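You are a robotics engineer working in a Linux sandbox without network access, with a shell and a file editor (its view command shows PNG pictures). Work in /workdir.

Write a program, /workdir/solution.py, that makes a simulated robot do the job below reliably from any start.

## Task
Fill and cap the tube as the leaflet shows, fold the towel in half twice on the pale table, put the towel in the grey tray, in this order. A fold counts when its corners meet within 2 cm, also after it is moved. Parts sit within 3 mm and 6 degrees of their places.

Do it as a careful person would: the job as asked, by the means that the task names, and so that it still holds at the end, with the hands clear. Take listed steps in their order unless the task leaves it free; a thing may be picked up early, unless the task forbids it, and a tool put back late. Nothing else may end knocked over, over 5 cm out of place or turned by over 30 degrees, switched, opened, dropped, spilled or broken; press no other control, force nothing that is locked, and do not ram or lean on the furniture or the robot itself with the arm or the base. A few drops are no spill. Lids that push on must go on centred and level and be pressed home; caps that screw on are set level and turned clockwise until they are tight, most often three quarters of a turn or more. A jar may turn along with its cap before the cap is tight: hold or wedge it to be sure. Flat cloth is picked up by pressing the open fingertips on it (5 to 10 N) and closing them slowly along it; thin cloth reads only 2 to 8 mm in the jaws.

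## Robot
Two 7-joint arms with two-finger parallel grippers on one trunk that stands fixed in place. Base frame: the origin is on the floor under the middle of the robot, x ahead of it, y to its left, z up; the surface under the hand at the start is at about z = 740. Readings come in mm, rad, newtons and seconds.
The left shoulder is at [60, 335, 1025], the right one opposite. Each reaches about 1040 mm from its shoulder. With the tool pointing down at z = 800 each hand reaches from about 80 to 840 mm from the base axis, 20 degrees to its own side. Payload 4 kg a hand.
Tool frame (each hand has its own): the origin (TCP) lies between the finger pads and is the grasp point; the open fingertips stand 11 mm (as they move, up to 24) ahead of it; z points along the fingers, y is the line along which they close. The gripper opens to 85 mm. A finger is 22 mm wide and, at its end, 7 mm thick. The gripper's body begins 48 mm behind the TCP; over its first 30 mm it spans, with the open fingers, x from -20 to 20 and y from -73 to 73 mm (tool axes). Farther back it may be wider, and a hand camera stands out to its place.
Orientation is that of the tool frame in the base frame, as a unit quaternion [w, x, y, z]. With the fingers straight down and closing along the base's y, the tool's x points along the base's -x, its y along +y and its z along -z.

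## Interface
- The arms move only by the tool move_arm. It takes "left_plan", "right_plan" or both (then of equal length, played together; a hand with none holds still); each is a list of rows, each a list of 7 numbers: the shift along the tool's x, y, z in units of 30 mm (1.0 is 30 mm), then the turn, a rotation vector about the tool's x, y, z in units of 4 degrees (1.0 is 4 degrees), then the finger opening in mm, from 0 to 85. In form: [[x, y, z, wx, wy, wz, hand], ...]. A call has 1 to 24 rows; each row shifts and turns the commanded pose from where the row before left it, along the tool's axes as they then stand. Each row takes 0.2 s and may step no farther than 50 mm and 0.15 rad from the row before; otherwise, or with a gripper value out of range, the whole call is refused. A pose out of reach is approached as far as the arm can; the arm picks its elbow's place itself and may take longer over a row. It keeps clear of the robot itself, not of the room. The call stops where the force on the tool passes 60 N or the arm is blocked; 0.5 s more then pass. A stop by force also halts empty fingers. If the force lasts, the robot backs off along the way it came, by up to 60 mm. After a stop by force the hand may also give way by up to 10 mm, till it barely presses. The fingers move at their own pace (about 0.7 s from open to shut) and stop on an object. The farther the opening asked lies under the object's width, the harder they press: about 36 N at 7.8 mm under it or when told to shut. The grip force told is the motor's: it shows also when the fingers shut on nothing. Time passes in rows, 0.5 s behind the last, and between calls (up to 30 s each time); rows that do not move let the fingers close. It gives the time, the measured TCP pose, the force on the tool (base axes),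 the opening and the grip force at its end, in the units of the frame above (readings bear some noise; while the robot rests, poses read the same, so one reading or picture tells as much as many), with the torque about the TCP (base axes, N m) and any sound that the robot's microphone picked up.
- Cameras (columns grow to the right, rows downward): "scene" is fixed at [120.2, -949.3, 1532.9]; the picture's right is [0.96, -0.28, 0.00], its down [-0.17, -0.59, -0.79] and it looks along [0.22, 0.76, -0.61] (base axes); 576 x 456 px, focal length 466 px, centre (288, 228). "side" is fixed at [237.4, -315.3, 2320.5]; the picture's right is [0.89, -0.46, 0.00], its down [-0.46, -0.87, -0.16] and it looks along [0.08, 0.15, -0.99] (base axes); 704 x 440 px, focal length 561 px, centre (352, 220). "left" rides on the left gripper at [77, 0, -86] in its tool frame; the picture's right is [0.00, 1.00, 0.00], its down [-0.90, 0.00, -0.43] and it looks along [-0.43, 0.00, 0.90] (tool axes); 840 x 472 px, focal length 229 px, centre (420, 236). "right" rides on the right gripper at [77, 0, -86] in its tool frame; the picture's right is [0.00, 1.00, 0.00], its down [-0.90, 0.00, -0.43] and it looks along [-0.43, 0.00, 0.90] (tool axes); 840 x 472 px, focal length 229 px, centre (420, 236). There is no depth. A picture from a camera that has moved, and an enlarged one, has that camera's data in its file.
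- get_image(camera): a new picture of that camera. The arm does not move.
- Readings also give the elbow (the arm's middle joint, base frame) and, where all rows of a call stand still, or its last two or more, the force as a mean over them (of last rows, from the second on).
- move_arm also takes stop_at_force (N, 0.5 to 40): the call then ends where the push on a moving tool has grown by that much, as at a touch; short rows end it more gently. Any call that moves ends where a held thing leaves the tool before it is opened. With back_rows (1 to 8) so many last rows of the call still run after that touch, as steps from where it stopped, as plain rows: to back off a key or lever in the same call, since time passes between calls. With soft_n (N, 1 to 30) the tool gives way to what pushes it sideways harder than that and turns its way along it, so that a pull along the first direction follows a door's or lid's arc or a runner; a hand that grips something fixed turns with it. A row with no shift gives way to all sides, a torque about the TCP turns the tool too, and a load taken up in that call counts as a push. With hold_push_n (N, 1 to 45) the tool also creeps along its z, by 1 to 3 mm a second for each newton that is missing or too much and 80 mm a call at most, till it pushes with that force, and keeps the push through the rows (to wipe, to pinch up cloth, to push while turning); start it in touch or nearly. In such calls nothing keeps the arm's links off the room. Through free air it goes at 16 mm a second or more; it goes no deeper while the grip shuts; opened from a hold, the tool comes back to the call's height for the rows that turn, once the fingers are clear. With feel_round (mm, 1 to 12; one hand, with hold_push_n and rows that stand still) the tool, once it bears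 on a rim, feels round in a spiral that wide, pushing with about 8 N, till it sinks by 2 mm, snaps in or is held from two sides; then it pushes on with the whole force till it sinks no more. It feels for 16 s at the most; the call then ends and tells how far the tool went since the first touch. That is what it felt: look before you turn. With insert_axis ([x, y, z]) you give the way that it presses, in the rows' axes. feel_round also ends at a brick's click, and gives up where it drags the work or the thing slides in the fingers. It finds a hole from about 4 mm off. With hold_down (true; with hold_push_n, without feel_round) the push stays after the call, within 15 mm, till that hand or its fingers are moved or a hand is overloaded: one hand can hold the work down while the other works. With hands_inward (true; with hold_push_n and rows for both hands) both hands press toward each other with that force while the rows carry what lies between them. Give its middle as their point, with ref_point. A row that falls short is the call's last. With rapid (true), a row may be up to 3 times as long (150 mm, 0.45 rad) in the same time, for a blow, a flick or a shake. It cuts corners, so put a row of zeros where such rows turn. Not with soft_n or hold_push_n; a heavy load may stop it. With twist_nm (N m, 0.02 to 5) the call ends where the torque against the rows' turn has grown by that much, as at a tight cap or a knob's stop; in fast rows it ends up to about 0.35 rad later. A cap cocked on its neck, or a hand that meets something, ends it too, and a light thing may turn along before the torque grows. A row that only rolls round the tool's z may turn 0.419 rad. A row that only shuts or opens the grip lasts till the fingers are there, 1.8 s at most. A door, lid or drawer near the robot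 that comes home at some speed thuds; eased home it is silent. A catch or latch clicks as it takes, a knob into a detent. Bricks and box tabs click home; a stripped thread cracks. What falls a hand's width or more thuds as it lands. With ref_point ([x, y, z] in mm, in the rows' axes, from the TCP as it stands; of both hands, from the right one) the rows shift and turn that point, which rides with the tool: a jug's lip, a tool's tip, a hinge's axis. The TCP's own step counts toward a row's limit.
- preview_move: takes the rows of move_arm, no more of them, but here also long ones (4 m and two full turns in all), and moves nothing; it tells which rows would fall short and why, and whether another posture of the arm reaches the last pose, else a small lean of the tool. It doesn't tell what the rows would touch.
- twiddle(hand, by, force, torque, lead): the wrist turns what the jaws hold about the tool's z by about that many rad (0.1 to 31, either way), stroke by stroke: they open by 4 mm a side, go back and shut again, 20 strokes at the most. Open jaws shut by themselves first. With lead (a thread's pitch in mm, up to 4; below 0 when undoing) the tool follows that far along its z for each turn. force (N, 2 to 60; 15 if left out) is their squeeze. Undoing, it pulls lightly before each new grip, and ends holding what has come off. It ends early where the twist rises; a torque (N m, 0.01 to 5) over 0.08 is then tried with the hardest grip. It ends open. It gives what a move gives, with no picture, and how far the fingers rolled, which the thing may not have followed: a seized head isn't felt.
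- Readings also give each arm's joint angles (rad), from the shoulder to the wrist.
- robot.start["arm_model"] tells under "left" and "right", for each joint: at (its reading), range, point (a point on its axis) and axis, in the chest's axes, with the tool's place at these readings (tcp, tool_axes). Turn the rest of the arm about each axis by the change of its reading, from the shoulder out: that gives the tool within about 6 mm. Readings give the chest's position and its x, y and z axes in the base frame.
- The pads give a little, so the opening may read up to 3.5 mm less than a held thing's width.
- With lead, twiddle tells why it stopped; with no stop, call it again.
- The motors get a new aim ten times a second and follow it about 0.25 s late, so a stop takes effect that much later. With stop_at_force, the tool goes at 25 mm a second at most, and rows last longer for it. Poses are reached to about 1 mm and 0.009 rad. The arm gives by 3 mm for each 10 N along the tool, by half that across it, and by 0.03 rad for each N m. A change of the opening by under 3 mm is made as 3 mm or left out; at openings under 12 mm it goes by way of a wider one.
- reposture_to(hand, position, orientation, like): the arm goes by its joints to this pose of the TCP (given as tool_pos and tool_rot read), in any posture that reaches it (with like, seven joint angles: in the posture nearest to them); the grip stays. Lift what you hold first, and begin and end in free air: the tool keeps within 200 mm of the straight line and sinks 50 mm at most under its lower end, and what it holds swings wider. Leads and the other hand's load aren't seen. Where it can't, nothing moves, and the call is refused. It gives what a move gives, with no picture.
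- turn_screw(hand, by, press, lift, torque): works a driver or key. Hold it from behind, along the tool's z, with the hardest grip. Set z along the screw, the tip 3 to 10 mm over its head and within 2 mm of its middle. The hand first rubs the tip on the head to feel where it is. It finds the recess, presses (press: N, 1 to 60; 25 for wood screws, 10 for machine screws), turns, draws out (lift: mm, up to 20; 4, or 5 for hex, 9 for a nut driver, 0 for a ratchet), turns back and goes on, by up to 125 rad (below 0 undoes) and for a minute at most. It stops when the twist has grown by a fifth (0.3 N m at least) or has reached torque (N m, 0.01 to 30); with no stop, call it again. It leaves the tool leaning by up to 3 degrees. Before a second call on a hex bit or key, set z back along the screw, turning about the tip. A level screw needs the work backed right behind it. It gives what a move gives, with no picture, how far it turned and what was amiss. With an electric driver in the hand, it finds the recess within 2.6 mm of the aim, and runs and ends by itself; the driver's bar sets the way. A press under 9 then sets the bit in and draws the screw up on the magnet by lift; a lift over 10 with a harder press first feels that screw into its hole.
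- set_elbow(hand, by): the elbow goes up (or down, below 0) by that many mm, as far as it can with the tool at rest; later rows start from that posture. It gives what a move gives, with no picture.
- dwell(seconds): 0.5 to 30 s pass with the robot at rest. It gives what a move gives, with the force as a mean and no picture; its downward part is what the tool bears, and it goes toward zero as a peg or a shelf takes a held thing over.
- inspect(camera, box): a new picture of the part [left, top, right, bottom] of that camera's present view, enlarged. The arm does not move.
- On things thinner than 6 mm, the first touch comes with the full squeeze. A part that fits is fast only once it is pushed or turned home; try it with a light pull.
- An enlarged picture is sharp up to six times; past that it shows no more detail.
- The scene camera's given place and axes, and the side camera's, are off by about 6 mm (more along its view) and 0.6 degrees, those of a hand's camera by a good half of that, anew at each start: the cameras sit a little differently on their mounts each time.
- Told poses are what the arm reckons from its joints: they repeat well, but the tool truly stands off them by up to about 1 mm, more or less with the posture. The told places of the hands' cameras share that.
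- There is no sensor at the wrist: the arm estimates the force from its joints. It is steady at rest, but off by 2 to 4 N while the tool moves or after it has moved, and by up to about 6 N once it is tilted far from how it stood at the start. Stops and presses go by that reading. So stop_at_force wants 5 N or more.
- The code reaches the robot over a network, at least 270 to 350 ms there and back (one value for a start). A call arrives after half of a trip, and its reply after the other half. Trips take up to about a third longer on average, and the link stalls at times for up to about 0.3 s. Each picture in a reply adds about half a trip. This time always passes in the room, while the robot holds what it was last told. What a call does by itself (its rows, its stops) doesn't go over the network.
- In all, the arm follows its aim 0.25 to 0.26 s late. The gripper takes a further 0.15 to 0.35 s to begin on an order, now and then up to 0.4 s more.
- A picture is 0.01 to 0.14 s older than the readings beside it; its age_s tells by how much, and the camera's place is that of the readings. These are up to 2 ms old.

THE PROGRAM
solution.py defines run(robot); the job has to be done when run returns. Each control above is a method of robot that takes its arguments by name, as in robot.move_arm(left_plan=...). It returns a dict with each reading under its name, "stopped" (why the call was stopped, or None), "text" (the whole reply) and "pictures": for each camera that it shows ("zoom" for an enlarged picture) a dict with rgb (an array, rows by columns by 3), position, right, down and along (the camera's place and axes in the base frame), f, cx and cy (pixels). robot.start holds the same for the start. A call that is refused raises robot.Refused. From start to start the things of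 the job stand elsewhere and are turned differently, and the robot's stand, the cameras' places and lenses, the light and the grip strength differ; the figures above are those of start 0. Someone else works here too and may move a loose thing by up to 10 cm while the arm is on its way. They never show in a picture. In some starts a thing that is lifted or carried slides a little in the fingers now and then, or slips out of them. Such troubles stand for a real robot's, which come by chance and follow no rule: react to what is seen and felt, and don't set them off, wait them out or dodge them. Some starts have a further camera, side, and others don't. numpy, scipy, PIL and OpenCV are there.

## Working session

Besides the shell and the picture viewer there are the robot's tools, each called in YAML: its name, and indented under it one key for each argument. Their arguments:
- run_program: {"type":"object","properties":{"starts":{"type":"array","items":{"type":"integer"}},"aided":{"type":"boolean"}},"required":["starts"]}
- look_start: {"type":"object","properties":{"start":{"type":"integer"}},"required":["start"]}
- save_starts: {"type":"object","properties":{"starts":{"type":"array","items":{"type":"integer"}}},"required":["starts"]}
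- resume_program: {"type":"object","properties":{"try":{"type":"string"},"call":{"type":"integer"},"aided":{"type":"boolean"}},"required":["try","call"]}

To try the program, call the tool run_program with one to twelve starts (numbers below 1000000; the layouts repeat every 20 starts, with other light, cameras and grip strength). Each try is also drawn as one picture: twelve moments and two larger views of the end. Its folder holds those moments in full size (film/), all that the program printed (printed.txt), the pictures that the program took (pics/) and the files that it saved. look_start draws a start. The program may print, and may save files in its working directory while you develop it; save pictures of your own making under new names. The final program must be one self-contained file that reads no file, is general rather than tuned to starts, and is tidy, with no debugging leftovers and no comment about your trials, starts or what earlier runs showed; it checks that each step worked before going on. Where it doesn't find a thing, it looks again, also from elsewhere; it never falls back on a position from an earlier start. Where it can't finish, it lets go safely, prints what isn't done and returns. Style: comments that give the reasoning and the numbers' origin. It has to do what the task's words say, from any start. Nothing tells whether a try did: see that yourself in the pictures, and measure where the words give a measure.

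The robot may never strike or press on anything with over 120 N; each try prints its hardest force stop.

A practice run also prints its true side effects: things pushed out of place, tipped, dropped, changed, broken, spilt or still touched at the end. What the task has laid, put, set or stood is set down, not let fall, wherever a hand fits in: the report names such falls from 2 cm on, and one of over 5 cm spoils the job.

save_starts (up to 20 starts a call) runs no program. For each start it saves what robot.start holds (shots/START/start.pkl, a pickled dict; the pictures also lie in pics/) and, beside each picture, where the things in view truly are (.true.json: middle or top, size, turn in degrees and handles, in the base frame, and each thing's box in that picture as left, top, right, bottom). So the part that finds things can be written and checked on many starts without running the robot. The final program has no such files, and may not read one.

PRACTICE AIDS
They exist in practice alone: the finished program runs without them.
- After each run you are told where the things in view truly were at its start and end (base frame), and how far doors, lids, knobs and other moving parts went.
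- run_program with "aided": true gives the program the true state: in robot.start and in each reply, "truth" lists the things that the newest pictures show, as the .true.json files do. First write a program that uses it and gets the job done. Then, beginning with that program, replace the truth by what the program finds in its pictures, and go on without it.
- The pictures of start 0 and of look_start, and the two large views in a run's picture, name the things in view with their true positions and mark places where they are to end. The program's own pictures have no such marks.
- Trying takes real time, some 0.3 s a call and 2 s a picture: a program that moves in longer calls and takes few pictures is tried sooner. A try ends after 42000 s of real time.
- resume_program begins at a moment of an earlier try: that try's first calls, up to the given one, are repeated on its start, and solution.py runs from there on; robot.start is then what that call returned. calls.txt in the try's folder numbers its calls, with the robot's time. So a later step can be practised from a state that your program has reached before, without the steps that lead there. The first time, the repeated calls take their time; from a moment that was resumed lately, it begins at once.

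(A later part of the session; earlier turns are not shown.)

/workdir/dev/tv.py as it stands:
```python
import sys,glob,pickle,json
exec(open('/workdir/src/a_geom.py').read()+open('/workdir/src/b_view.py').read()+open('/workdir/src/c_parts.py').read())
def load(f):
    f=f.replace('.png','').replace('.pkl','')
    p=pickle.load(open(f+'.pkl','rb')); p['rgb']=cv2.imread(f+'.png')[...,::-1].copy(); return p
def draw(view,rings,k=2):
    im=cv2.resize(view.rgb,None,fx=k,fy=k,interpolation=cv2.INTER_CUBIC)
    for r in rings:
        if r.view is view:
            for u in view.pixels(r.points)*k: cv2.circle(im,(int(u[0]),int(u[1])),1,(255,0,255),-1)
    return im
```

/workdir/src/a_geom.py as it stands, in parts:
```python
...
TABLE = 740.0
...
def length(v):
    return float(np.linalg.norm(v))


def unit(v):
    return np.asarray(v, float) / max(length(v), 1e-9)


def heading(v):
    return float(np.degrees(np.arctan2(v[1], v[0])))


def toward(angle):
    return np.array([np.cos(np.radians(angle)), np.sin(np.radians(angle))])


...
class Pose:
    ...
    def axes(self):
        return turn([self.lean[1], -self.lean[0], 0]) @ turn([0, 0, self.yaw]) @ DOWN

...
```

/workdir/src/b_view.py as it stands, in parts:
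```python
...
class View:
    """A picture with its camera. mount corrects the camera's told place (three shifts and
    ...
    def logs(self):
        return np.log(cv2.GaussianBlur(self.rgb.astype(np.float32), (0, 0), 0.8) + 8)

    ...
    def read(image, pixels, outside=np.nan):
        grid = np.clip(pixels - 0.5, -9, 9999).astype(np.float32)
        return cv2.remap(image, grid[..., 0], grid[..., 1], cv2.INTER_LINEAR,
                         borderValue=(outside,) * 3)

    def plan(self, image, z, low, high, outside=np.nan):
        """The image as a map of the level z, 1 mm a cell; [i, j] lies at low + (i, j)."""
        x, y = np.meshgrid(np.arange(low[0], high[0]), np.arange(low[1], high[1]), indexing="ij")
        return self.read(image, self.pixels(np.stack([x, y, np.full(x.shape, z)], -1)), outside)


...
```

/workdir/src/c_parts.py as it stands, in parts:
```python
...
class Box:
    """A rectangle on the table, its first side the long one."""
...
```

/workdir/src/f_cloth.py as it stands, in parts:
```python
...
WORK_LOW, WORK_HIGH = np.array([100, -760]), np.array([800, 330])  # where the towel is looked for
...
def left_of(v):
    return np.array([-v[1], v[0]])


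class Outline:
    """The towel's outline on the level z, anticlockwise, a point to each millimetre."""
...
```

View /workdir/view/m.png

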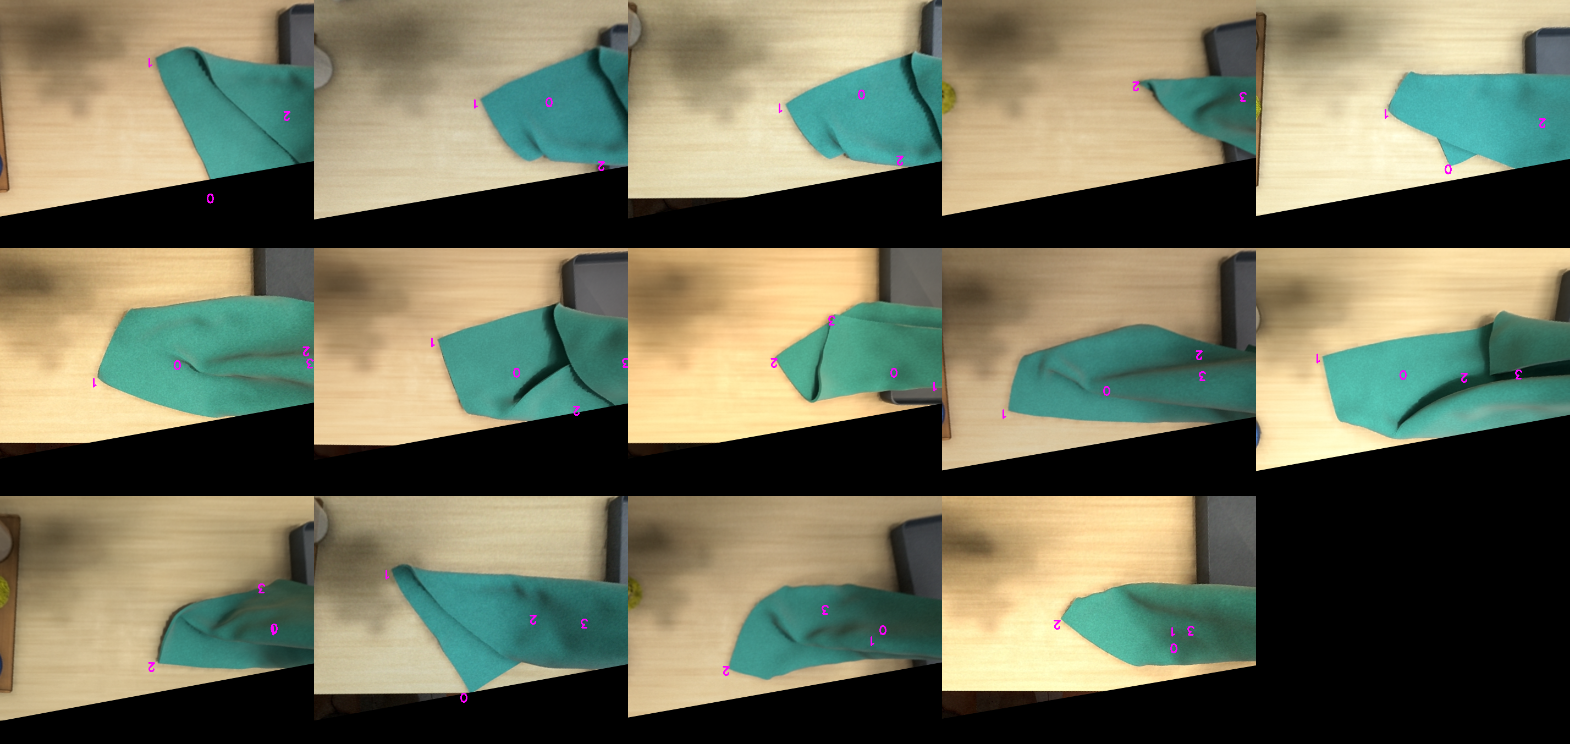

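```bash
cd /workdir
cat >> src/f_cloth.py <<'E'


TRAY_HALF, TRAY_RIM = np.array([160.0, 105.0]), TABLE + 30


def find_tray(view):
    """The dark grey rectangle of the tray's rim, or None. The robot's stand is grey too and
    may adjoin it in the picture, so a rectangle of the right size is placed first."""
    red, green, blue = np.moveaxis(view.plan(view.logs, TRAY_RIM, WORK_LOW, WORK_HIGH), -1, 0)
    teal = view.plan(view.teal, TRAY_RIM, WORK_LOW, WORK_HIGH) > 0.3
    wood = np.nanpercentile(blue - red, 25)
    grey = np.float32((blue - red > wood + 0.25) & (blue - red < wood + 1.0) & (green > 3.2) & ~teal)
    cells = np.mgrid[-180:181:4, -180:181:4].transpose(1, 2, 0)
    best = 0, None, None
    for angle in range(-45, 46, 3):
        out = (abs(cells @ np.transpose([toward(angle), toward(angle + 90)])) - TRAY_HALF).max(axis=-1)
        inside, around = (-30 < out) & (out < 0), (0 < out) & (out < 16)
        score = cv2.filter2D(grey[::4, ::4], -1, np.float32(inside / inside.sum() - around / around.sum()),
                             borderType=cv2.BORDER_CONSTANT)
        best = max(best, (score.max(), 4 * np.array(np.unravel_index(score.argmax(), score.shape)), angle), key=lambda b: b[0])
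    if best[0] < 0.6:
        return None
    cells = np.argwhere(ndimage.binary_opening(grey, iterations=2))
    out = (abs((cells - best[1]) @ np.transpose([toward(best[2]), toward(best[2] + 90)])) - TRAY_HALF).max(axis=-1)
    return Box(cells[out < 9] + WORK_LOW)


def free_depth(view, right, left):
    """From where to where along x the table is bare, but for the towel, between two values of y."""
    red, green, blue = np.moveaxis(view.plan(view.logs, TABLE, (100, right), (800, left)), -1, 0)
    teal = ndimage.binary_dilation(view.plan(view.teal, TABLE, (100, right), (800, left)) > 0.2, iterations=12)
    usual = [np.nanmedian(np.where(teal, np.nan, image)[180:460]) for image in (red - blue, red - green, green)]
    bare = teal | ((abs(red - blue - usual[0]) < 0.2) & (abs(red - green - usual[1]) < 0.1) & (green > usual[2] - 1))
    blocked = ndimage.binary_opening(~bare & np.isfinite(red), np.ones((9, 15)))
    rows = np.flatnonzero(blocked.any(axis=1)) + 100
    return rows[rows < 330].max(initial=200), rows[rows > 500].min(initial=800)
E
cat > dev/q13.py <<'E'
exec(open('/workdir/dev/tv.py').read()); exec(open('/workdir/src/f_cloth.py').read())
import time
for s in range(20):
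    S=pickle.load(open(f'shots/{s}/start.pkl','rb')); T={}
    for f in glob.glob(f'shots/{s}/pics/*.true.json'):
        for t in json.load(open(f))['things']: T.setdefault(t['name'],{}).update(t)
    v=View(S['pictures']['right']); t0=time.time(); b=find_tray(v); tr=T['grey tray']
    o=Outline(v,750); c=o.points.mean(0); tip=max((t for t in o.tips),key=lambda t:length(t.p-c)); C=np.array(T['towel']['own_corners'])
    print(s,None if b is None else ((b.centre-tr['top'][:2]).round(),b.half.round(),round((heading(b.axes[0])-tr['yaw'])%180-90)),'free',free_depth(v,-230,60),T['pale table']['top'][0]-415,'tip',(tip.p-C[3,:2]).round(),int(tip.angle),'%.1fs'%(time.time()-t0))
E
python3 dev/q13.py
```

```text
0 (array([3., 1.]), array([159., 107.]), 1) free (np.int64(200), np.int64(651)) 200.0 tip [-1.  4.] 54 0.5s
1 (array([ 2., -1.]), array([156., 106.]), 0) free (np.int64(200), np.int64(611)) 200.0 tip [ 0. -1.] 65 0.4s
2 (array([-1.,  4.]), array([159., 106.]), 1) free (np.int64(242), np.int64(627)) 200.0 tip [-2.  8.] 51 0.4s
3 (array([4., 8.]), array([157., 104.]), 0) free (np.int64(243), np.int64(692)) 250.0 tip [ 8. 12.] 56 0.4s
4 (array([ 5., -2.]), array([159., 106.]), 0) free (np.int64(200), np.int64(674)) 200.0 tip [ 6. -4.] 78 0.4s
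5 (array([-0.,  6.]), array([157., 105.]), 0) free (np.int64(242), np.int64(774)) 250.0 tip [2. 6.] 60 0.5s
6 (array([1., 5.]), array([158., 107.]), 0) free (np.int64(200), np.int64(653)) 200.0 tip [-2.  2.] 66 0.4s
7 (array([ 1., 10.]), array([158., 104.]), 0) free (np.int64(243), np.int64(674)) 250.0 tip [-3.  8.] 70 0.4s
8 (array([ 1., -0.]), array([159., 108.]), 0) free (np.int64(241), np.int64(675)) 250.0 tip [1. 2.] 46 0.4s
9 (array([-3.,  5.]), array([164., 106.]), -1) free (np.int64(234), np.int64(652)) 250.0 tip [-9.  9.] 73 0.4s
10 (array([2., 7.]), array([158., 107.]), 0) free (np.int64(255), np.int64(708)) 200.0 tip [-3.  9.] 69 0.4s
11 (array([9., 7.]), array([147., 105.]), 1) free (np.int64(200), np.int64(605)) 200.0 tip [-6.  7.] 68 0.4s
12 (array([1., 4.]), array([160., 109.]), 0) free (np.int64(200), np.int64(627)) 200.0 tip [-0.  6.] 58 0.4s
13 (array([0., 8.]), array([157., 106.]), 0) free (np.int64(243), np.int64(657)) 250.0 tip [-4.  4.] 59 0.4s
14 (array([1., 0.]), array([159., 106.]), 0) free (np.int64(200), np.int64(587)) 200.0 tip [0. 4.] 61 0.5s
15 (array([-2.,  2.]), array([159., 108.]), 1) free (np.int64(200), np.int64(641)) 200.0 tip [-3. -0.] 83 0.4s
16 (array([9., 2.]), array([150., 106.]), 0) free (np.int64(200), np.int64(669)) 200.0 tip [-3.  7.] 72 0.4s
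17 (array([5., 3.]), array([159., 106.]), 0) free (np.int64(246), np.int64(735)) 250.0 tip [8. 0.] 75 0.3s
18 (array([-5., -2.]), array([160., 109.]), 0) free (np.int64(200), np.int64(621)) 200.0 tip [-5. -1.] 67 0.3s
19 (array([-3., -0.]), array([158., 106.]), 0) free (np.int64(200), np.int64(652)) 200.0 tip [-5. -3.] 80 0.3s
```

```bash
cd /workdir && cat > dev/q13.py <<'E'
exec(open('/workdir/dev/tv.py').read()); exec(open('/workdir/src/f_cloth.py').read().replace('    rows = np.flatnonzero','    global BL; BL=blocked\n    rows = np.flatnonzero'))
ims=[]
for s in (2,10,5,9,14):
    S=pickle.load(open(f'shots/{s}/start.pkl','rb')); v=View(S['pictures']['right']); free_depth(v,-230,60)
    im=v.plan(v.rgb,740,(100,-230),(800,60),0).copy(); e=BL&~ndimage.binary_erosion(BL,iterations=2); im[e]=(255,0,255); ims.append(im[::-1,::-1])
cv2.imwrite('view/m.png',cv2.resize(np.hstack(ims)[...,::-1],None,fx=.7,fy=.7))
E
python3 dev/q13.py
```

```text
(no output)
```

View /workdir/view/m.png

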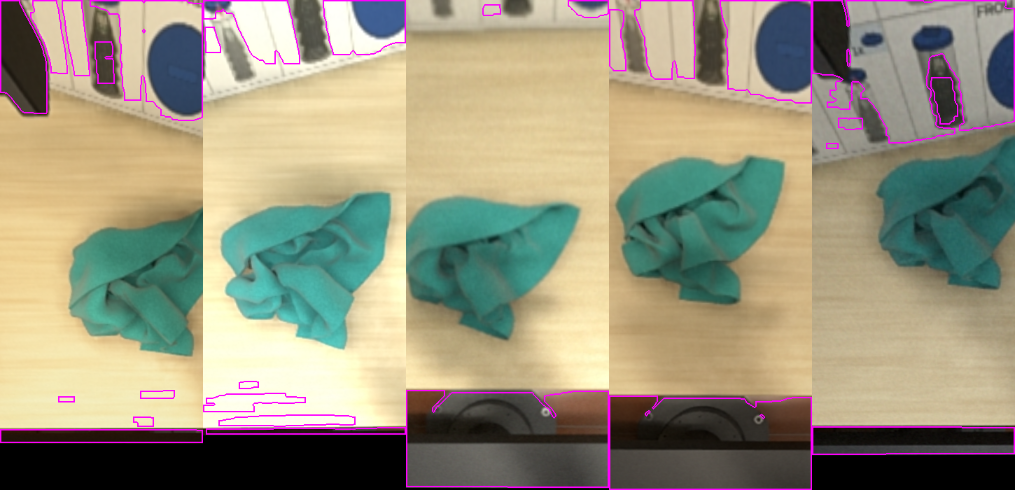

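```bash
cd /workdir && python3 - <<'E'
s=open('src/f_cloth.py').read()
s=s[:s.index('def free_depth')]+'''def rising_line(view, channel, near, far, faint):
    """The straight line across the towel's place, between two values of x, beyond which a channel
    is higher than before it. Returns a point on it and its normal, or None if there is none."""
    low, high = np.array([near - 120, -260]), np.array([far + 120, 40])
    towel = ndimage.binary_dilation(view.plan(view.teal, TABLE, low, high) > 0.2, iterations=6)
    plan = cv2.blur(np.where(towel, np.nan, view.plan(channel, TABLE, low, high)), (1, 1))
    x, y = np.mgrid[near - 30:far + 30, low[1]:high[1]:3]
    best = 0.55, None
    for slope in np.arange(-0.5, 0.51, 0.02):
        rows = plan[np.int32(x + slope * (y + 110)) - low[0], y - low[1]]
        before, beyond = (np.mean([np.roll(rows, side * d, 0) for d in (2, 5, 9, 14, 20)], axis=0) for side in (1, -1))
        step = (beyond - before)[30:-30] / faint
        # The cap lets a whole faint line beat a bold stretch; the rest finds the line's middle.
        score = np.nansum(np.clip(step, -1, 1) + np.clip(step, 0, 4) / 20, axis=1) / np.maximum(np.isfinite(step).sum(axis=1), 50)
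        if score.max() > best[0]:
            best = score.max(), (np.array([near + score.argmax(), -110.0]), unit([1, -slope]))
    return best[1]
'''
s=s.replace("plan = cv2.blur(np.where(towel, np.nan, view.plan(channel, TABLE, low, high)), (1, 1))","plan = np.where(towel, np.nan, view.plan(channel, TABLE, low, high))")
open('src/f_cloth.py','w').write(s)
E
cat > dev/q13.py <<'E'
exec(open('/workdir/dev/tv.py').read()); exec(open('/workdir/src/f_cloth.py').read().replace('return best[1]','return best[1],best[0]'))
ims=[]
for s in range(20):
    S=pickle.load(open(f'shots/{s}/start.pkl','rb')); v=View(S['pictures']['right'])
    L,sl=rising_line(v,v.blue,530,800,0.08); E,se=rising_line(v,v.logs[...,1],150,330,0.4)
    print(s,L[0][0],round(heading(L[1])),'%.2f'%sl,'|',E and (E[0][0],round(heading(E[1]))),'%.2f'%se,end='   ')
    im=v.plan(v.rgb,740,(500,-260),(850,40),0).copy()
    a,b=L[0]+200*left_of(L[1]),L[0]-200*left_of(L[1]); cv2.line(im,(int(a[1]+260),int(a[0]-500)),(int(b[1]+260),int(b[0]-500)),(255,0,255),1); ims.append(im[::-1,::-1])
cv2.imwrite('view/m.png',cv2.resize(np.vstack([np.hstack(ims[i:i+10]) for i in (0,10)])[...,::-1],None,fx=.5,fy=.5,interpolation=cv2.INTER_AREA))
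E
python3 dev/q13.py
```

```text
0 649.0 1 1.13 | (np.float64(192.0), -1) 1.20   1 646.0 16 1.12 | (np.float64(192.0), 1) 1.20   2 641.0 0 0.92 | (np.float64(187.0), -1) 1.20   3 748.0 -7 0.91 | (np.float64(243.0), 1) 1.16   4 727.0 12 0.75 | (np.float64(191.0), 1) 1.20   5 758.0 1 1.11 | (np.float64(242.0), 0) 1.09   6 676.0 -16 0.95 | (np.float64(210.0), 0) 1.06   7 703.0 2 0.99 | (np.float64(244.0), 0) 1.20   8 680.0 -13 1.13 | (np.float64(233.0), -5) 1.19   9 659.0 -9 1.08 | (np.float64(234.0), 0) 1.11   10 697.0 15 1.12 | (np.float64(199.0), 0) 1.11   11 602.0 -1 1.05 | None 0.55   12 636.0 -7 1.13 | (np.float64(203.0), 0) 1.07   13 768.0 8 1.06 | (np.float64(245.0), 0) 1.18   14 597.0 11 1.12 | (np.float64(189.0), 1) 1.20   15 646.0 1 1.05 | None 0.55   16 675.0 5 1.13 | None 0.55   17 723.0 -6 0.79 | (np.float64(242.0), -3) 1.19   18 637.0 9 1.13 | None 0.55   19 690.0 18 1.11 | (np.float64(188.0), 0) 1.19   
```

View /workdir/view/m.png

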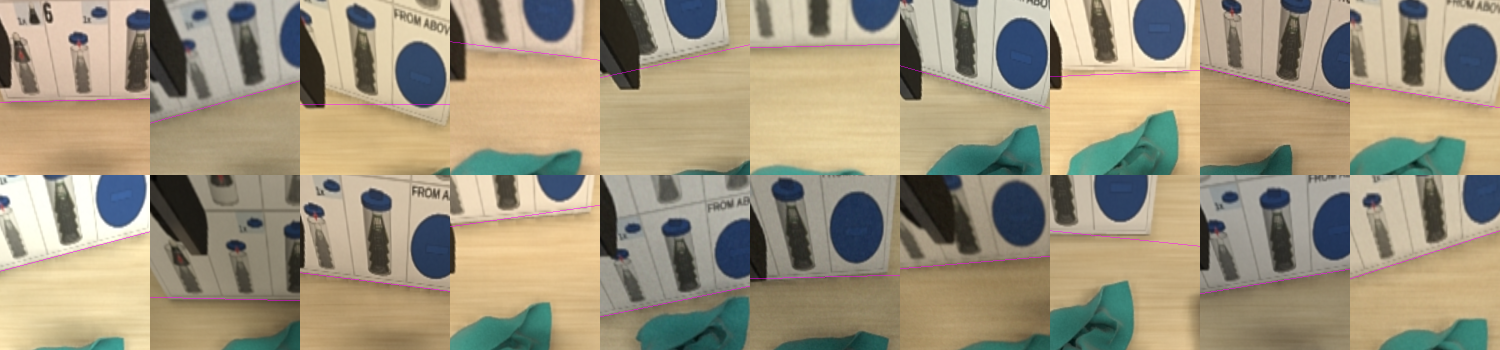

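```bash
cd /workdir && sed -i 's/for d in (2, 5, 9, 14, 20)\]/for d in (2, 4, 6, 9)]/' src/f_cloth.py && sed -i 's/530,800,0.08/530,800,0.04/; s/150,330,0.4/150,330,0.3/' dev/q13.py && python3 dev/q13.py
```

```text
0 650.0 1 1.19 | (np.float64(189.0), 1) 1.20   1 646.0 16 1.19 | (np.float64(192.0), 1) 1.20   2 644.0 -18 1.01 | (np.float64(185.0), 1) 1.20   3 740.0 -2 0.99 | (np.float64(243.0), 1) 1.17   4 646.0 2 0.86 | (np.float64(191.0), 1) 1.20   5 757.0 1 1.17 | (np.float64(242.0), 0) 1.10   6 674.0 -17 1.02 | (np.float64(199.0), 0) 1.18   7 708.0 -2 1.07 | (np.float64(243.0), 1) 1.20   8 680.0 -13 1.20 | (np.float64(242.0), 0) 1.19   9 658.0 -9 1.14 | (np.float64(234.0), 0) 1.12   10 697.0 15 1.20 | (np.float64(188.0), -1) 1.20   11 602.0 -2 1.12 | None 0.55   12 635.0 -7 1.20 | (np.float64(192.0), 0) 1.20   13 763.0 3 1.14 | (np.float64(245.0), 0) 1.20   14 598.0 11 1.20 | (np.float64(189.0), 1) 1.20   15 647.0 2 1.14 | None 0.55   16 675.0 5 1.20 | None 0.55   17 732.0 1 0.88 | (np.float64(247.0), 0) 1.18   18 636.0 9 1.20 | None 0.55   19 690.0 18 1.19 | (np.float64(187.0), 1) 1.20   
```

```bash
cd /workdir && ls -la src dev runs
```

```text
dev:
total 132
drwxr-xr-x 2 agent agent 4096 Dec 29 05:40 .
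drwxr-xr-x 9 agent agent 4096 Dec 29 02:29 ..
-rw-r--r-- 1 agent agent 5719 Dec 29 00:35 base.py
-rw-r--r-- 1 agent agent 2965 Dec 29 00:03 base0.py
-rw-r--r-- 1 agent agent 4278 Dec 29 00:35 cloth0.py
-rw-r--r-- 1 agent agent 1818 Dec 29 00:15 e2.py
-rw-r--r-- 1 agent agent 1637 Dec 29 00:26 e3.py
-rw-r--r-- 1 agent agent 2783 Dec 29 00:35 e4.py
-rw-r--r-- 1 agent agent  431 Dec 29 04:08 jr.py
-rw-r--r-- 1 agent agent 1109 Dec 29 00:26 kin.py
-rw-r--r-- 1 agent agent  705 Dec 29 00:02 mont.py
-rw-r--r-- 1 agent agent  852 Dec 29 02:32 q1.py
-rw-r--r-- 1 agent agent 1271 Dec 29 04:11 q10.py
-rw-r--r-- 1 agent agent  304 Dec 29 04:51 q11.py
-rw-r--r-- 1 agent agent 1156 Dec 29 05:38 q12.py
-rw-r--r-- 1 agent agent  822 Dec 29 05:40 q13.py
-rw-r--r-- 1 agent agent 1301 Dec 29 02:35 q2.py
-rw-r--r-- 1 agent agent 1199 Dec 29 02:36 q3.py
-rw-r--r-- 1 agent agent  824 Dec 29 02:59 q4.py
-rw-r--r-- 1 agent agent 2548 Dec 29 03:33 q5.py
-rw-r--r-- 1 agent agent  831 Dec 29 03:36 q6.py
-rw-r--r-- 1 agent agent  869 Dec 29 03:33 q7.py
-rw-r--r-- 1 agent agent  779 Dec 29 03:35 q8.py
-rw-r--r-- 1 agent agent 1005 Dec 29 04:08 q9.py
-rw-r--r-- 1 agent agent  545 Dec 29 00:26 showlog.py
-rw-r--r-- 1 agent agent  443 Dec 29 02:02 t0.py
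-rw-r--r-- 1 agent agent 2729 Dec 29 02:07 t1.py
-rw-r--r-- 1 agent agent  565 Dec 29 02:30 tv.py
-rw-r--r-- 1 agent agent  871 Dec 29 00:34 vis.py
-rw-r--r-- 1 agent agent 2383 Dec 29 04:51 x14.py
-rw-r--r-- 1 agent agent 3953 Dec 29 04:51 xbase.py

runs:
total 212
drwxr-xr-x 51 agent agent  4096 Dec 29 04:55 .
drwxr-xr-x  9 agent agent  4096 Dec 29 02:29 ..
drwxr-xr-x  4 agent agent  4096 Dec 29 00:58 007_start0
drwxr-xr-x  4 agent agent  4096 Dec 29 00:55 007_start1
drwxr-xr-x  4 agent agent  4096 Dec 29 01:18 007_start3
drwxr-xr-x  4 agent agent  4096 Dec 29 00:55 007_start4
drwxr-xr-x  4 agent agent  4096 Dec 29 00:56 007_start6
drwxr-xr-x  4 agent agent  4096 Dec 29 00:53 007_start7
drwxr-xr-x  4 agent agent  4096 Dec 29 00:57 007_start8
drwxr-xr-x  4 agent agent  4096 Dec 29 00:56 007_start9
drwxr-xr-x  4 agent agent  4096 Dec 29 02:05 008_start0
drwxr-xr-x  4 agent agent  4096 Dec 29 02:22 009_start0
drwxr-xr-x  4 agent agent  4096 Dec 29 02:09 009_start1
drwxr-xr-x  4 agent agent  4096 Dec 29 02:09 009_start14
drwxr-xr-x  4 agent agent  4096 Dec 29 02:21 009_start16
drwxr-xr-x  4 agent agent  4096 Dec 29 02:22 009_start2
drwxr-xr-x  4 agent agent  4096 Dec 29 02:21 009_start4
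drwxr-xr-x  4 agent agent  4096 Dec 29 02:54 010_start0
drwxr-xr-x  4 agent agent  4096 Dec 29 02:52 010_start1
drwxr-xr-x  4 agent agent  4096 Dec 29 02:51 010_start10
drwxr-xr-x  4 agent agent  4096 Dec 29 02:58 010_start14
drwxr-xr-x  4 agent agent  4096 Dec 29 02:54 010_start16
drwxr-xr-x  4 agent agent  4096 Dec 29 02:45 010_start2
drwxr-xr-x  4 agent agent  4096 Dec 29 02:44 010_start4
drwxr-xr-x  4 agent agent  4096 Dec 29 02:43 010_start7
drwxr-xr-x  4 agent agent  4096 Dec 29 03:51 012_start1
drwxr-xr-x  4 agent agent  4096 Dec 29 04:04 012_start12
drwxr-xr-x  4 agent agent  4096 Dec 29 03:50 012_start16
drwxr-xr-x  4 agent agent  4096 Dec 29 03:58 012_start18
drwxr-xr-x  4 agent agent  4096 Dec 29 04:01 012_start19
drwxr-xr-x  4 agent agent  4096 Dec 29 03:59 012_start2
drwxr-xr-x  4 agent agent  4096 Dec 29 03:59 012_start7
drwxr-xr-x  4 agent agent  4096 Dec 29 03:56 012_start8
drwxr-xr-x  4 agent agent  4096 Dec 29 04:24 013_start0
drwxr-xr-x  4 agent agent 12288 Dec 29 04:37 013_start1
drwxr-xr-x  4 agent agent  4096 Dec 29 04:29 013_start13
drwxr-xr-x  4 agent agent  4096 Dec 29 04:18 013_start16
drwxr-xr-x  4 agent agent  4096 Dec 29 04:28 013_start18
drwxr-xr-x  4 agent agent  4096 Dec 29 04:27 013_start5
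drwxr-xr-x  4 agent agent  4096 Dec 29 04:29 013_start8
drwxr-xr-x  4 agent agent  4096 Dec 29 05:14 014_start0
drwxr-xr-x  4 agent agent  4096 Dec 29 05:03 014_start1
drwxr-xr-x  4 agent agent  4096 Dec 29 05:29 014_start10
drwxr-xr-x  4 agent agent  4096 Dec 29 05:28 014_start16
drwxr-xr-x  4 agent agent  4096 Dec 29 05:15 014_start18
drwxr-xr-x  4 agent agent  4096 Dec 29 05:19 014_start2
drwxr-xr-x  4 agent agent  4096 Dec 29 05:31 014_start3
drwxr-xr-x  4 agent agent  4096 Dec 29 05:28 014_start4
drwxr-xr-x  4 agent agent  4096 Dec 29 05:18 014_start5
drwxr-xr-x  4 agent agent  4096 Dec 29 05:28 014_start7
drwxr-xr-x  4 agent agent  4096 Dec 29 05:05 014_start9

src:
total 80
drwxr-xr-x 2 agent agent  4096 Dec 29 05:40 .
drwxr-xr-x 9 agent agent  4096 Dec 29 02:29 ..
-rw-r--r-- 1 agent agent  3140 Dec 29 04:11 a_geom.py
-rw-r--r-- 1 agent agent  7885 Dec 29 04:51 b_view.py
-rw-r--r-- 1 agent agent 11006 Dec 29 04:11 c_parts.py
-rw-r--r-- 1 agent agent  5904 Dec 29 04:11 d_arms.py
-rw-r--r-- 1 agent agent 26384 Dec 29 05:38 e_tube.py
-rw-r--r-- 1 agent agent  6055 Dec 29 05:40 f_cloth.py
-rw-r--r-- 1 agent agent  3027 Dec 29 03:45 zdev.py
```

```bash
cd /workdir && cat src/a_geom.py src/b_view.py
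```

```text
"""Fills and caps the shuttle tube, folds the towel twice and lays it in the tray.

Lengths are in mm and angles in degrees, in the base frame unless said otherwise.
"""
from functools import cached_property

import cv2
import numpy as np
from scipy import ndimage
from scipy.optimize import least_squares
from scipy.spatial.transform import Rotation

HANDS = ("left", "right")
UP = np.array([0.0, 0.0, 1.0])
DOWN = np.diag([-1.0, 1.0, -1.0])  # tool axes with the fingers down, closing along y
TABLE = 740.0


class Failed(Exception):
    """A step that could not be done, even when tried again."""


class Dropped(Exception):
    """What a hand carried has left it."""


# ---------------------------------------------------------------- geometry

def length(v):
    return float(np.linalg.norm(v))


def unit(v):
    return np.asarray(v, float) / max(length(v), 1e-9)


def heading(v):
    return float(np.degrees(np.arctan2(v[1], v[0])))


def toward(angle):
    return np.array([np.cos(np.radians(angle)), np.sin(np.radians(angle))])


def at(xy, z):
    return np.array([xy[0], xy[1], z], float)


def turn(vector):
    """The matrix of a rotation vector given in degrees."""
    return Rotation.from_rotvec(np.radians(vector)).as_matrix()


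def angle_between(a, b):
    return float(np.degrees(np.arccos(np.clip(unit(a) @ unit(b), -1, 1))))


def swing(a, b):
    """The least rotation that takes direction a to direction b."""
    return turn(unit(np.cross(a, b)) * angle_between(a, b))


class Pose:
    """A tool pose. yaw turns the down-pointing hand about the vertical and is not wrapped,
    as the wrist has end stops. lean is level, and tells where the fingers point and how far."""

    def __init__(self, p, yaw, lean=(0, 0)):
        self.p, self.yaw, self.lean = np.array(p, float), float(yaw), np.array(lean, float)

    @classmethod
    def of(cls, p, axes, near_yaw):
        lean = unit(axes[:2, 2]) * angle_between(axes[:, 2], -UP)
        yaw = heading(-(swing(axes[:, 2], -UP) @ axes)[:, 0])
        return cls(p, yaw + 360 * round((near_yaw - yaw) / 360), lean)

    @cached_property
    def axes(self):
        return turn([self.lean[1], -self.lean[0], 0]) @ turn([0, 0, self.yaw]) @ DOWN

    def but(self, p=None, z=None, by=(0, 0, 0), yaw=None, lean=None):
        q = self.p.copy()
        if p is not None:
            q[:len(p)] = p
        if z is not None:
            q[2] = z
        q[:len(by)] += by
        return Pose(q, self.yaw if yaw is None else yaw, self.lean if lean is None else lean)

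    def mix(self, other, t):
        return Pose(self.p + t * (other.p - self.p), self.yaw + t * (other.yaw - self.yaw),
                    self.lean + t * (other.lean - self.lean))

    def to_base(self, points):
        return self.p + np.asarray(points) @ self.axes.T

    def to_tool(self, points):
        return (np.asarray(points) - self.p) @ self.axes


def finger_reach(opening):
    """How far the fingertips stand ahead of the TCP. They swing on 57 mm links, from the
    stated 11 mm when open to 24 mm when shut."""
    return 24 - 57 * (0.9956 - np.sqrt(1 - (opening / 114 - 0.094) ** 2))


# ---------------------------------------------------------------- pictures

class View:
    """A picture with its camera. mount corrects the camera's told place (three shifts and
    three turns in its own axes)."""

    def __init__(self, picture, mount=np.zeros(6)):
        self.picture = picture
        self.rgb = np.asarray(picture["rgb"])
        self.f, self.centre = picture["f"], np.array([picture["cx"], picture["cy"]], float)
        self.remount(mount)

    def remount(self, mount):
        told = np.array([self.picture[k] for k in ("right", "down", "along")], float).T
        self.eye = np.array(self.picture["position"], float) + told @ mount[:3]
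        self.axes = told @ turn(mount[3:])

    # Ratios of colours hardly change with shade or exposure. The added 8 grey levels keep
    # the grain of dark pixels out of them.
    @cached_property
    def logs(self):
        return np.log(cv2.GaussianBlur(self.rgb.astype(np.float32), (0, 0), 0.8) + 8)

    @cached_property
    def blue(self):
        """High on the cap, and higher on corks and clear plastic than on any wood."""
        return self.logs[..., 2] - self.logs[..., 0]

    @cached_property
    def yellow(self):
        """High on the shuttles' skirts alone."""
        red, green, blue = np.moveaxis(self.logs, -1, 0)
        return green - blue - abs(green - red)

    @cached_property
    def is_yellow(self):
        return self.yellow > np.median(self.yellow) + 0.25

    @cached_property
    def clear(self):
        """Blue, but for the skirts and their mirror images in the tube's wall."""
        skirts = cv2.dilate(np.uint8(self.yellow > np.median(self.yellow) + 0.15), np.ones((5, 5)))
        return np.where(skirts, np.float32(np.nan), self.blue)

    @cached_property
    def green(self):
        """High on the band under each cork."""
        return self.logs[..., 1] - np.maximum(self.logs[..., 0], self.logs[..., 2])

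    @cached_property
    def teal(self):
        """About 1 on the towel, and under 0.2 on wood, tray, wall and cap."""
        red, green, blue = np.moveaxis(self.logs, -1, 0)
        return np.minimum(green, blue) - red - 3 * np.maximum(0, blue - green - 0.1)

    def pixels(self, points):
        local = (np.asarray(points, float) - self.eye) @ self.axes
        return self.centre + self.f * local[..., :2] / np.maximum(local[..., 2:], 1e-3)

    def on_level(self, pixels, z):
        """Where the rays through these pixels meet the height z."""
        flat = (np.asarray(pixels, float) - self.centre) / self.f
        rays = flat @ self.axes[:, :2].T + self.axes[:, 2]
        return self.eye + rays * (z - self.eye[2]) / rays[..., 2:]

    @staticmethod
    def read(image, pixels, outside=np.nan):
        grid = np.clip(pixels - 0.5, -9, 9999).astype(np.float32)
        return cv2.remap(image, grid[..., 0], grid[..., 1], cv2.INTER_LINEAR,
                         borderValue=(outside,) * 3)

    def plan(self, image, z, low, high, outside=np.nan):
        """The image as a map of the level z, 1 mm a cell; [i, j] lies at low + (i, j)."""
        x, y = np.meshgrid(np.arange(low[0], high[0]), np.arange(low[1], high[1]), indexing="ij")
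        return self.read(image, self.pixels(np.stack([x, y, np.full(x.shape, z)], -1)), outside)


class Ring:
    """A circle that shows in one channel of a picture as a step down from its inside to its
    outside. Only the part within `arc` degrees of the direction `side` is used."""

    def __init__(self, view, channel, centre, axis, radius, side=UP, arc=180):
        self.view, self.channel = view, channel
        axis = unit(axis)
        side = side if arc < 180 else np.array([1, 0.3, 0])
        first = unit(side - (side @ axis) * axis)
        angles = np.radians(np.linspace(-arc, arc, 72))[:, None]
        self.outward = np.cos(angles) * first + np.sin(angles) * np.cross(axis, first)
        self.points = centre + radius * self.outward

    def find_edges(self, reach):
        """Finds the steepest step up to `reach` mm off each point of the ring."""
        middle = self.view.pixels(self.points)
        along = np.gradient(middle, axis=0)
        normal = along[:, ::-1] * [1, -1] / (np.linalg.norm(along, axis=1, keepdims=True) + 1e-9)
        normal *= np.sign(((self.view.pixels(self.points + self.outward) - middle) * normal).sum())
        scale = self.view.f / ((self.points - self.view.eye) @ self.view.axes[:, 2])  # px per mm
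        gap = max(0.8, 1 / scale.mean())
        offsets = np.linspace(-reach, reach, 41)
        inside, outside = (
            self.view.read(getattr(self.view, self.channel), middle[:, None]
                           + (offsets + shift)[None, :, None] * (scale[:, None] * normal)[:, None])
            for shift in (-gap, gap))
        steps = ndimage.uniform_filter1d(np.nan_to_num(inside - outside), 3, axis=0)
        best = steps.argmax(axis=1)
        strength = np.where((best > 0) & (best < 40), steps.max(axis=1), 0)
        self.usable = strength > max(0.2 * np.median(strength), 0.01)
        self.found = middle + (offsets[best] * scale)[:, None] * normal
        self.normal = normal / scale[:, None]

    def misfit(self, ring):
        """How far (mm) the edges found for this ring lie from another one."""
        return ((ring.view.pixels(ring.points) - self.found) * self.normal).sum(axis=1)[self.usable]


def ring_votes(plan, radius, faint):
    """At each cell of a map, the share of a ring around it on which the map falls outward.
    Slopes above `faint` (per mm) all count alike, so a whole weak ring beats a crisp arc."""
    gx, gy = np.nan_to_num(np.gradient(cv2.GaussianBlur(plan, (0, 0), 1.5)))
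    size = np.maximum(np.hypot(gx, gy), faint)
    x, y = np.mgrid[-50:51, -50:51]
    r = np.maximum(np.hypot(x, y), 1)
    band = abs(r - radius) < 1.5
    return -sum(cv2.filter2D(g / size, -1, (band * d / r / band.sum()).astype(np.float32))
                for g, d in ((gx, x), (gy, y)))


def line_votes(plan, radius, faint):
    """The same for a thin bright ring: the share of it that stands above the map 3 mm to
    either side. The edge of a solid thing earns nothing."""
    def shifted(image, by):
        return cv2.warpAffine(image, np.float32([[1, 0, -by[1]], [0, 1, -by[0]]]), image.shape[::-1])

    plan = cv2.GaussianBlur(np.nan_to_num(plan, nan=9), (0, 0), 0.8)
    total = 0
    for angle in np.arange(0, 180, 7.5):
        out, along = toward(angle), toward(angle + 90)
        line = (plan + shifted(plan, 2 * along) + shifted(plan, -2 * along)) / 3
        crest = np.clip((line - np.maximum(shifted(line, 3 * out), shifted(line, -3 * out)) - 0.002) / faint, 0, 1)
        crest = np.maximum(shifted(crest, out), shifted(crest, -out))  # a millimetre of leeway
        total = total + shifted(crest, radius * out) + shifted(crest, -radius * out)
    return total / 48


def fit_rings(rings_of, guess, spread, reaches=(6, 3, 2)):
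    """Fits the figures of a model, rings_of(figures), to the edges in its pictures. Each figure
    is held to its guess by its spread. Returns them and the share of the rings that was seen."""
    guess = np.array(guess, float)
    figures = guess.copy()
    for reach in reaches:
        seen = rings_of(figures)
        for ring in seen:
            ring.find_edges(reach)

        def misfit(trial):
            off = np.concatenate([a.misfit(b) for a, b in zip(seen, rings_of(trial))])
            # The logarithm lets stray edges go; neighbouring points err alike, hence the third.
            soft = np.sign(off) * np.sqrt(np.log1p((off / (0.25 * reach)) ** 2))
            return np.concatenate([soft / 3, (trial - guess) / spread])

        figures = least_squares(misfit, figures, x_scale=spread, max_nfev=15).x
    shares = [np.sum(abs(a.misfit(b)) < 0.8) / len(a.points) for a, b in zip(seen, rings_of(figures))]
    return figures, np.array(shares)
```

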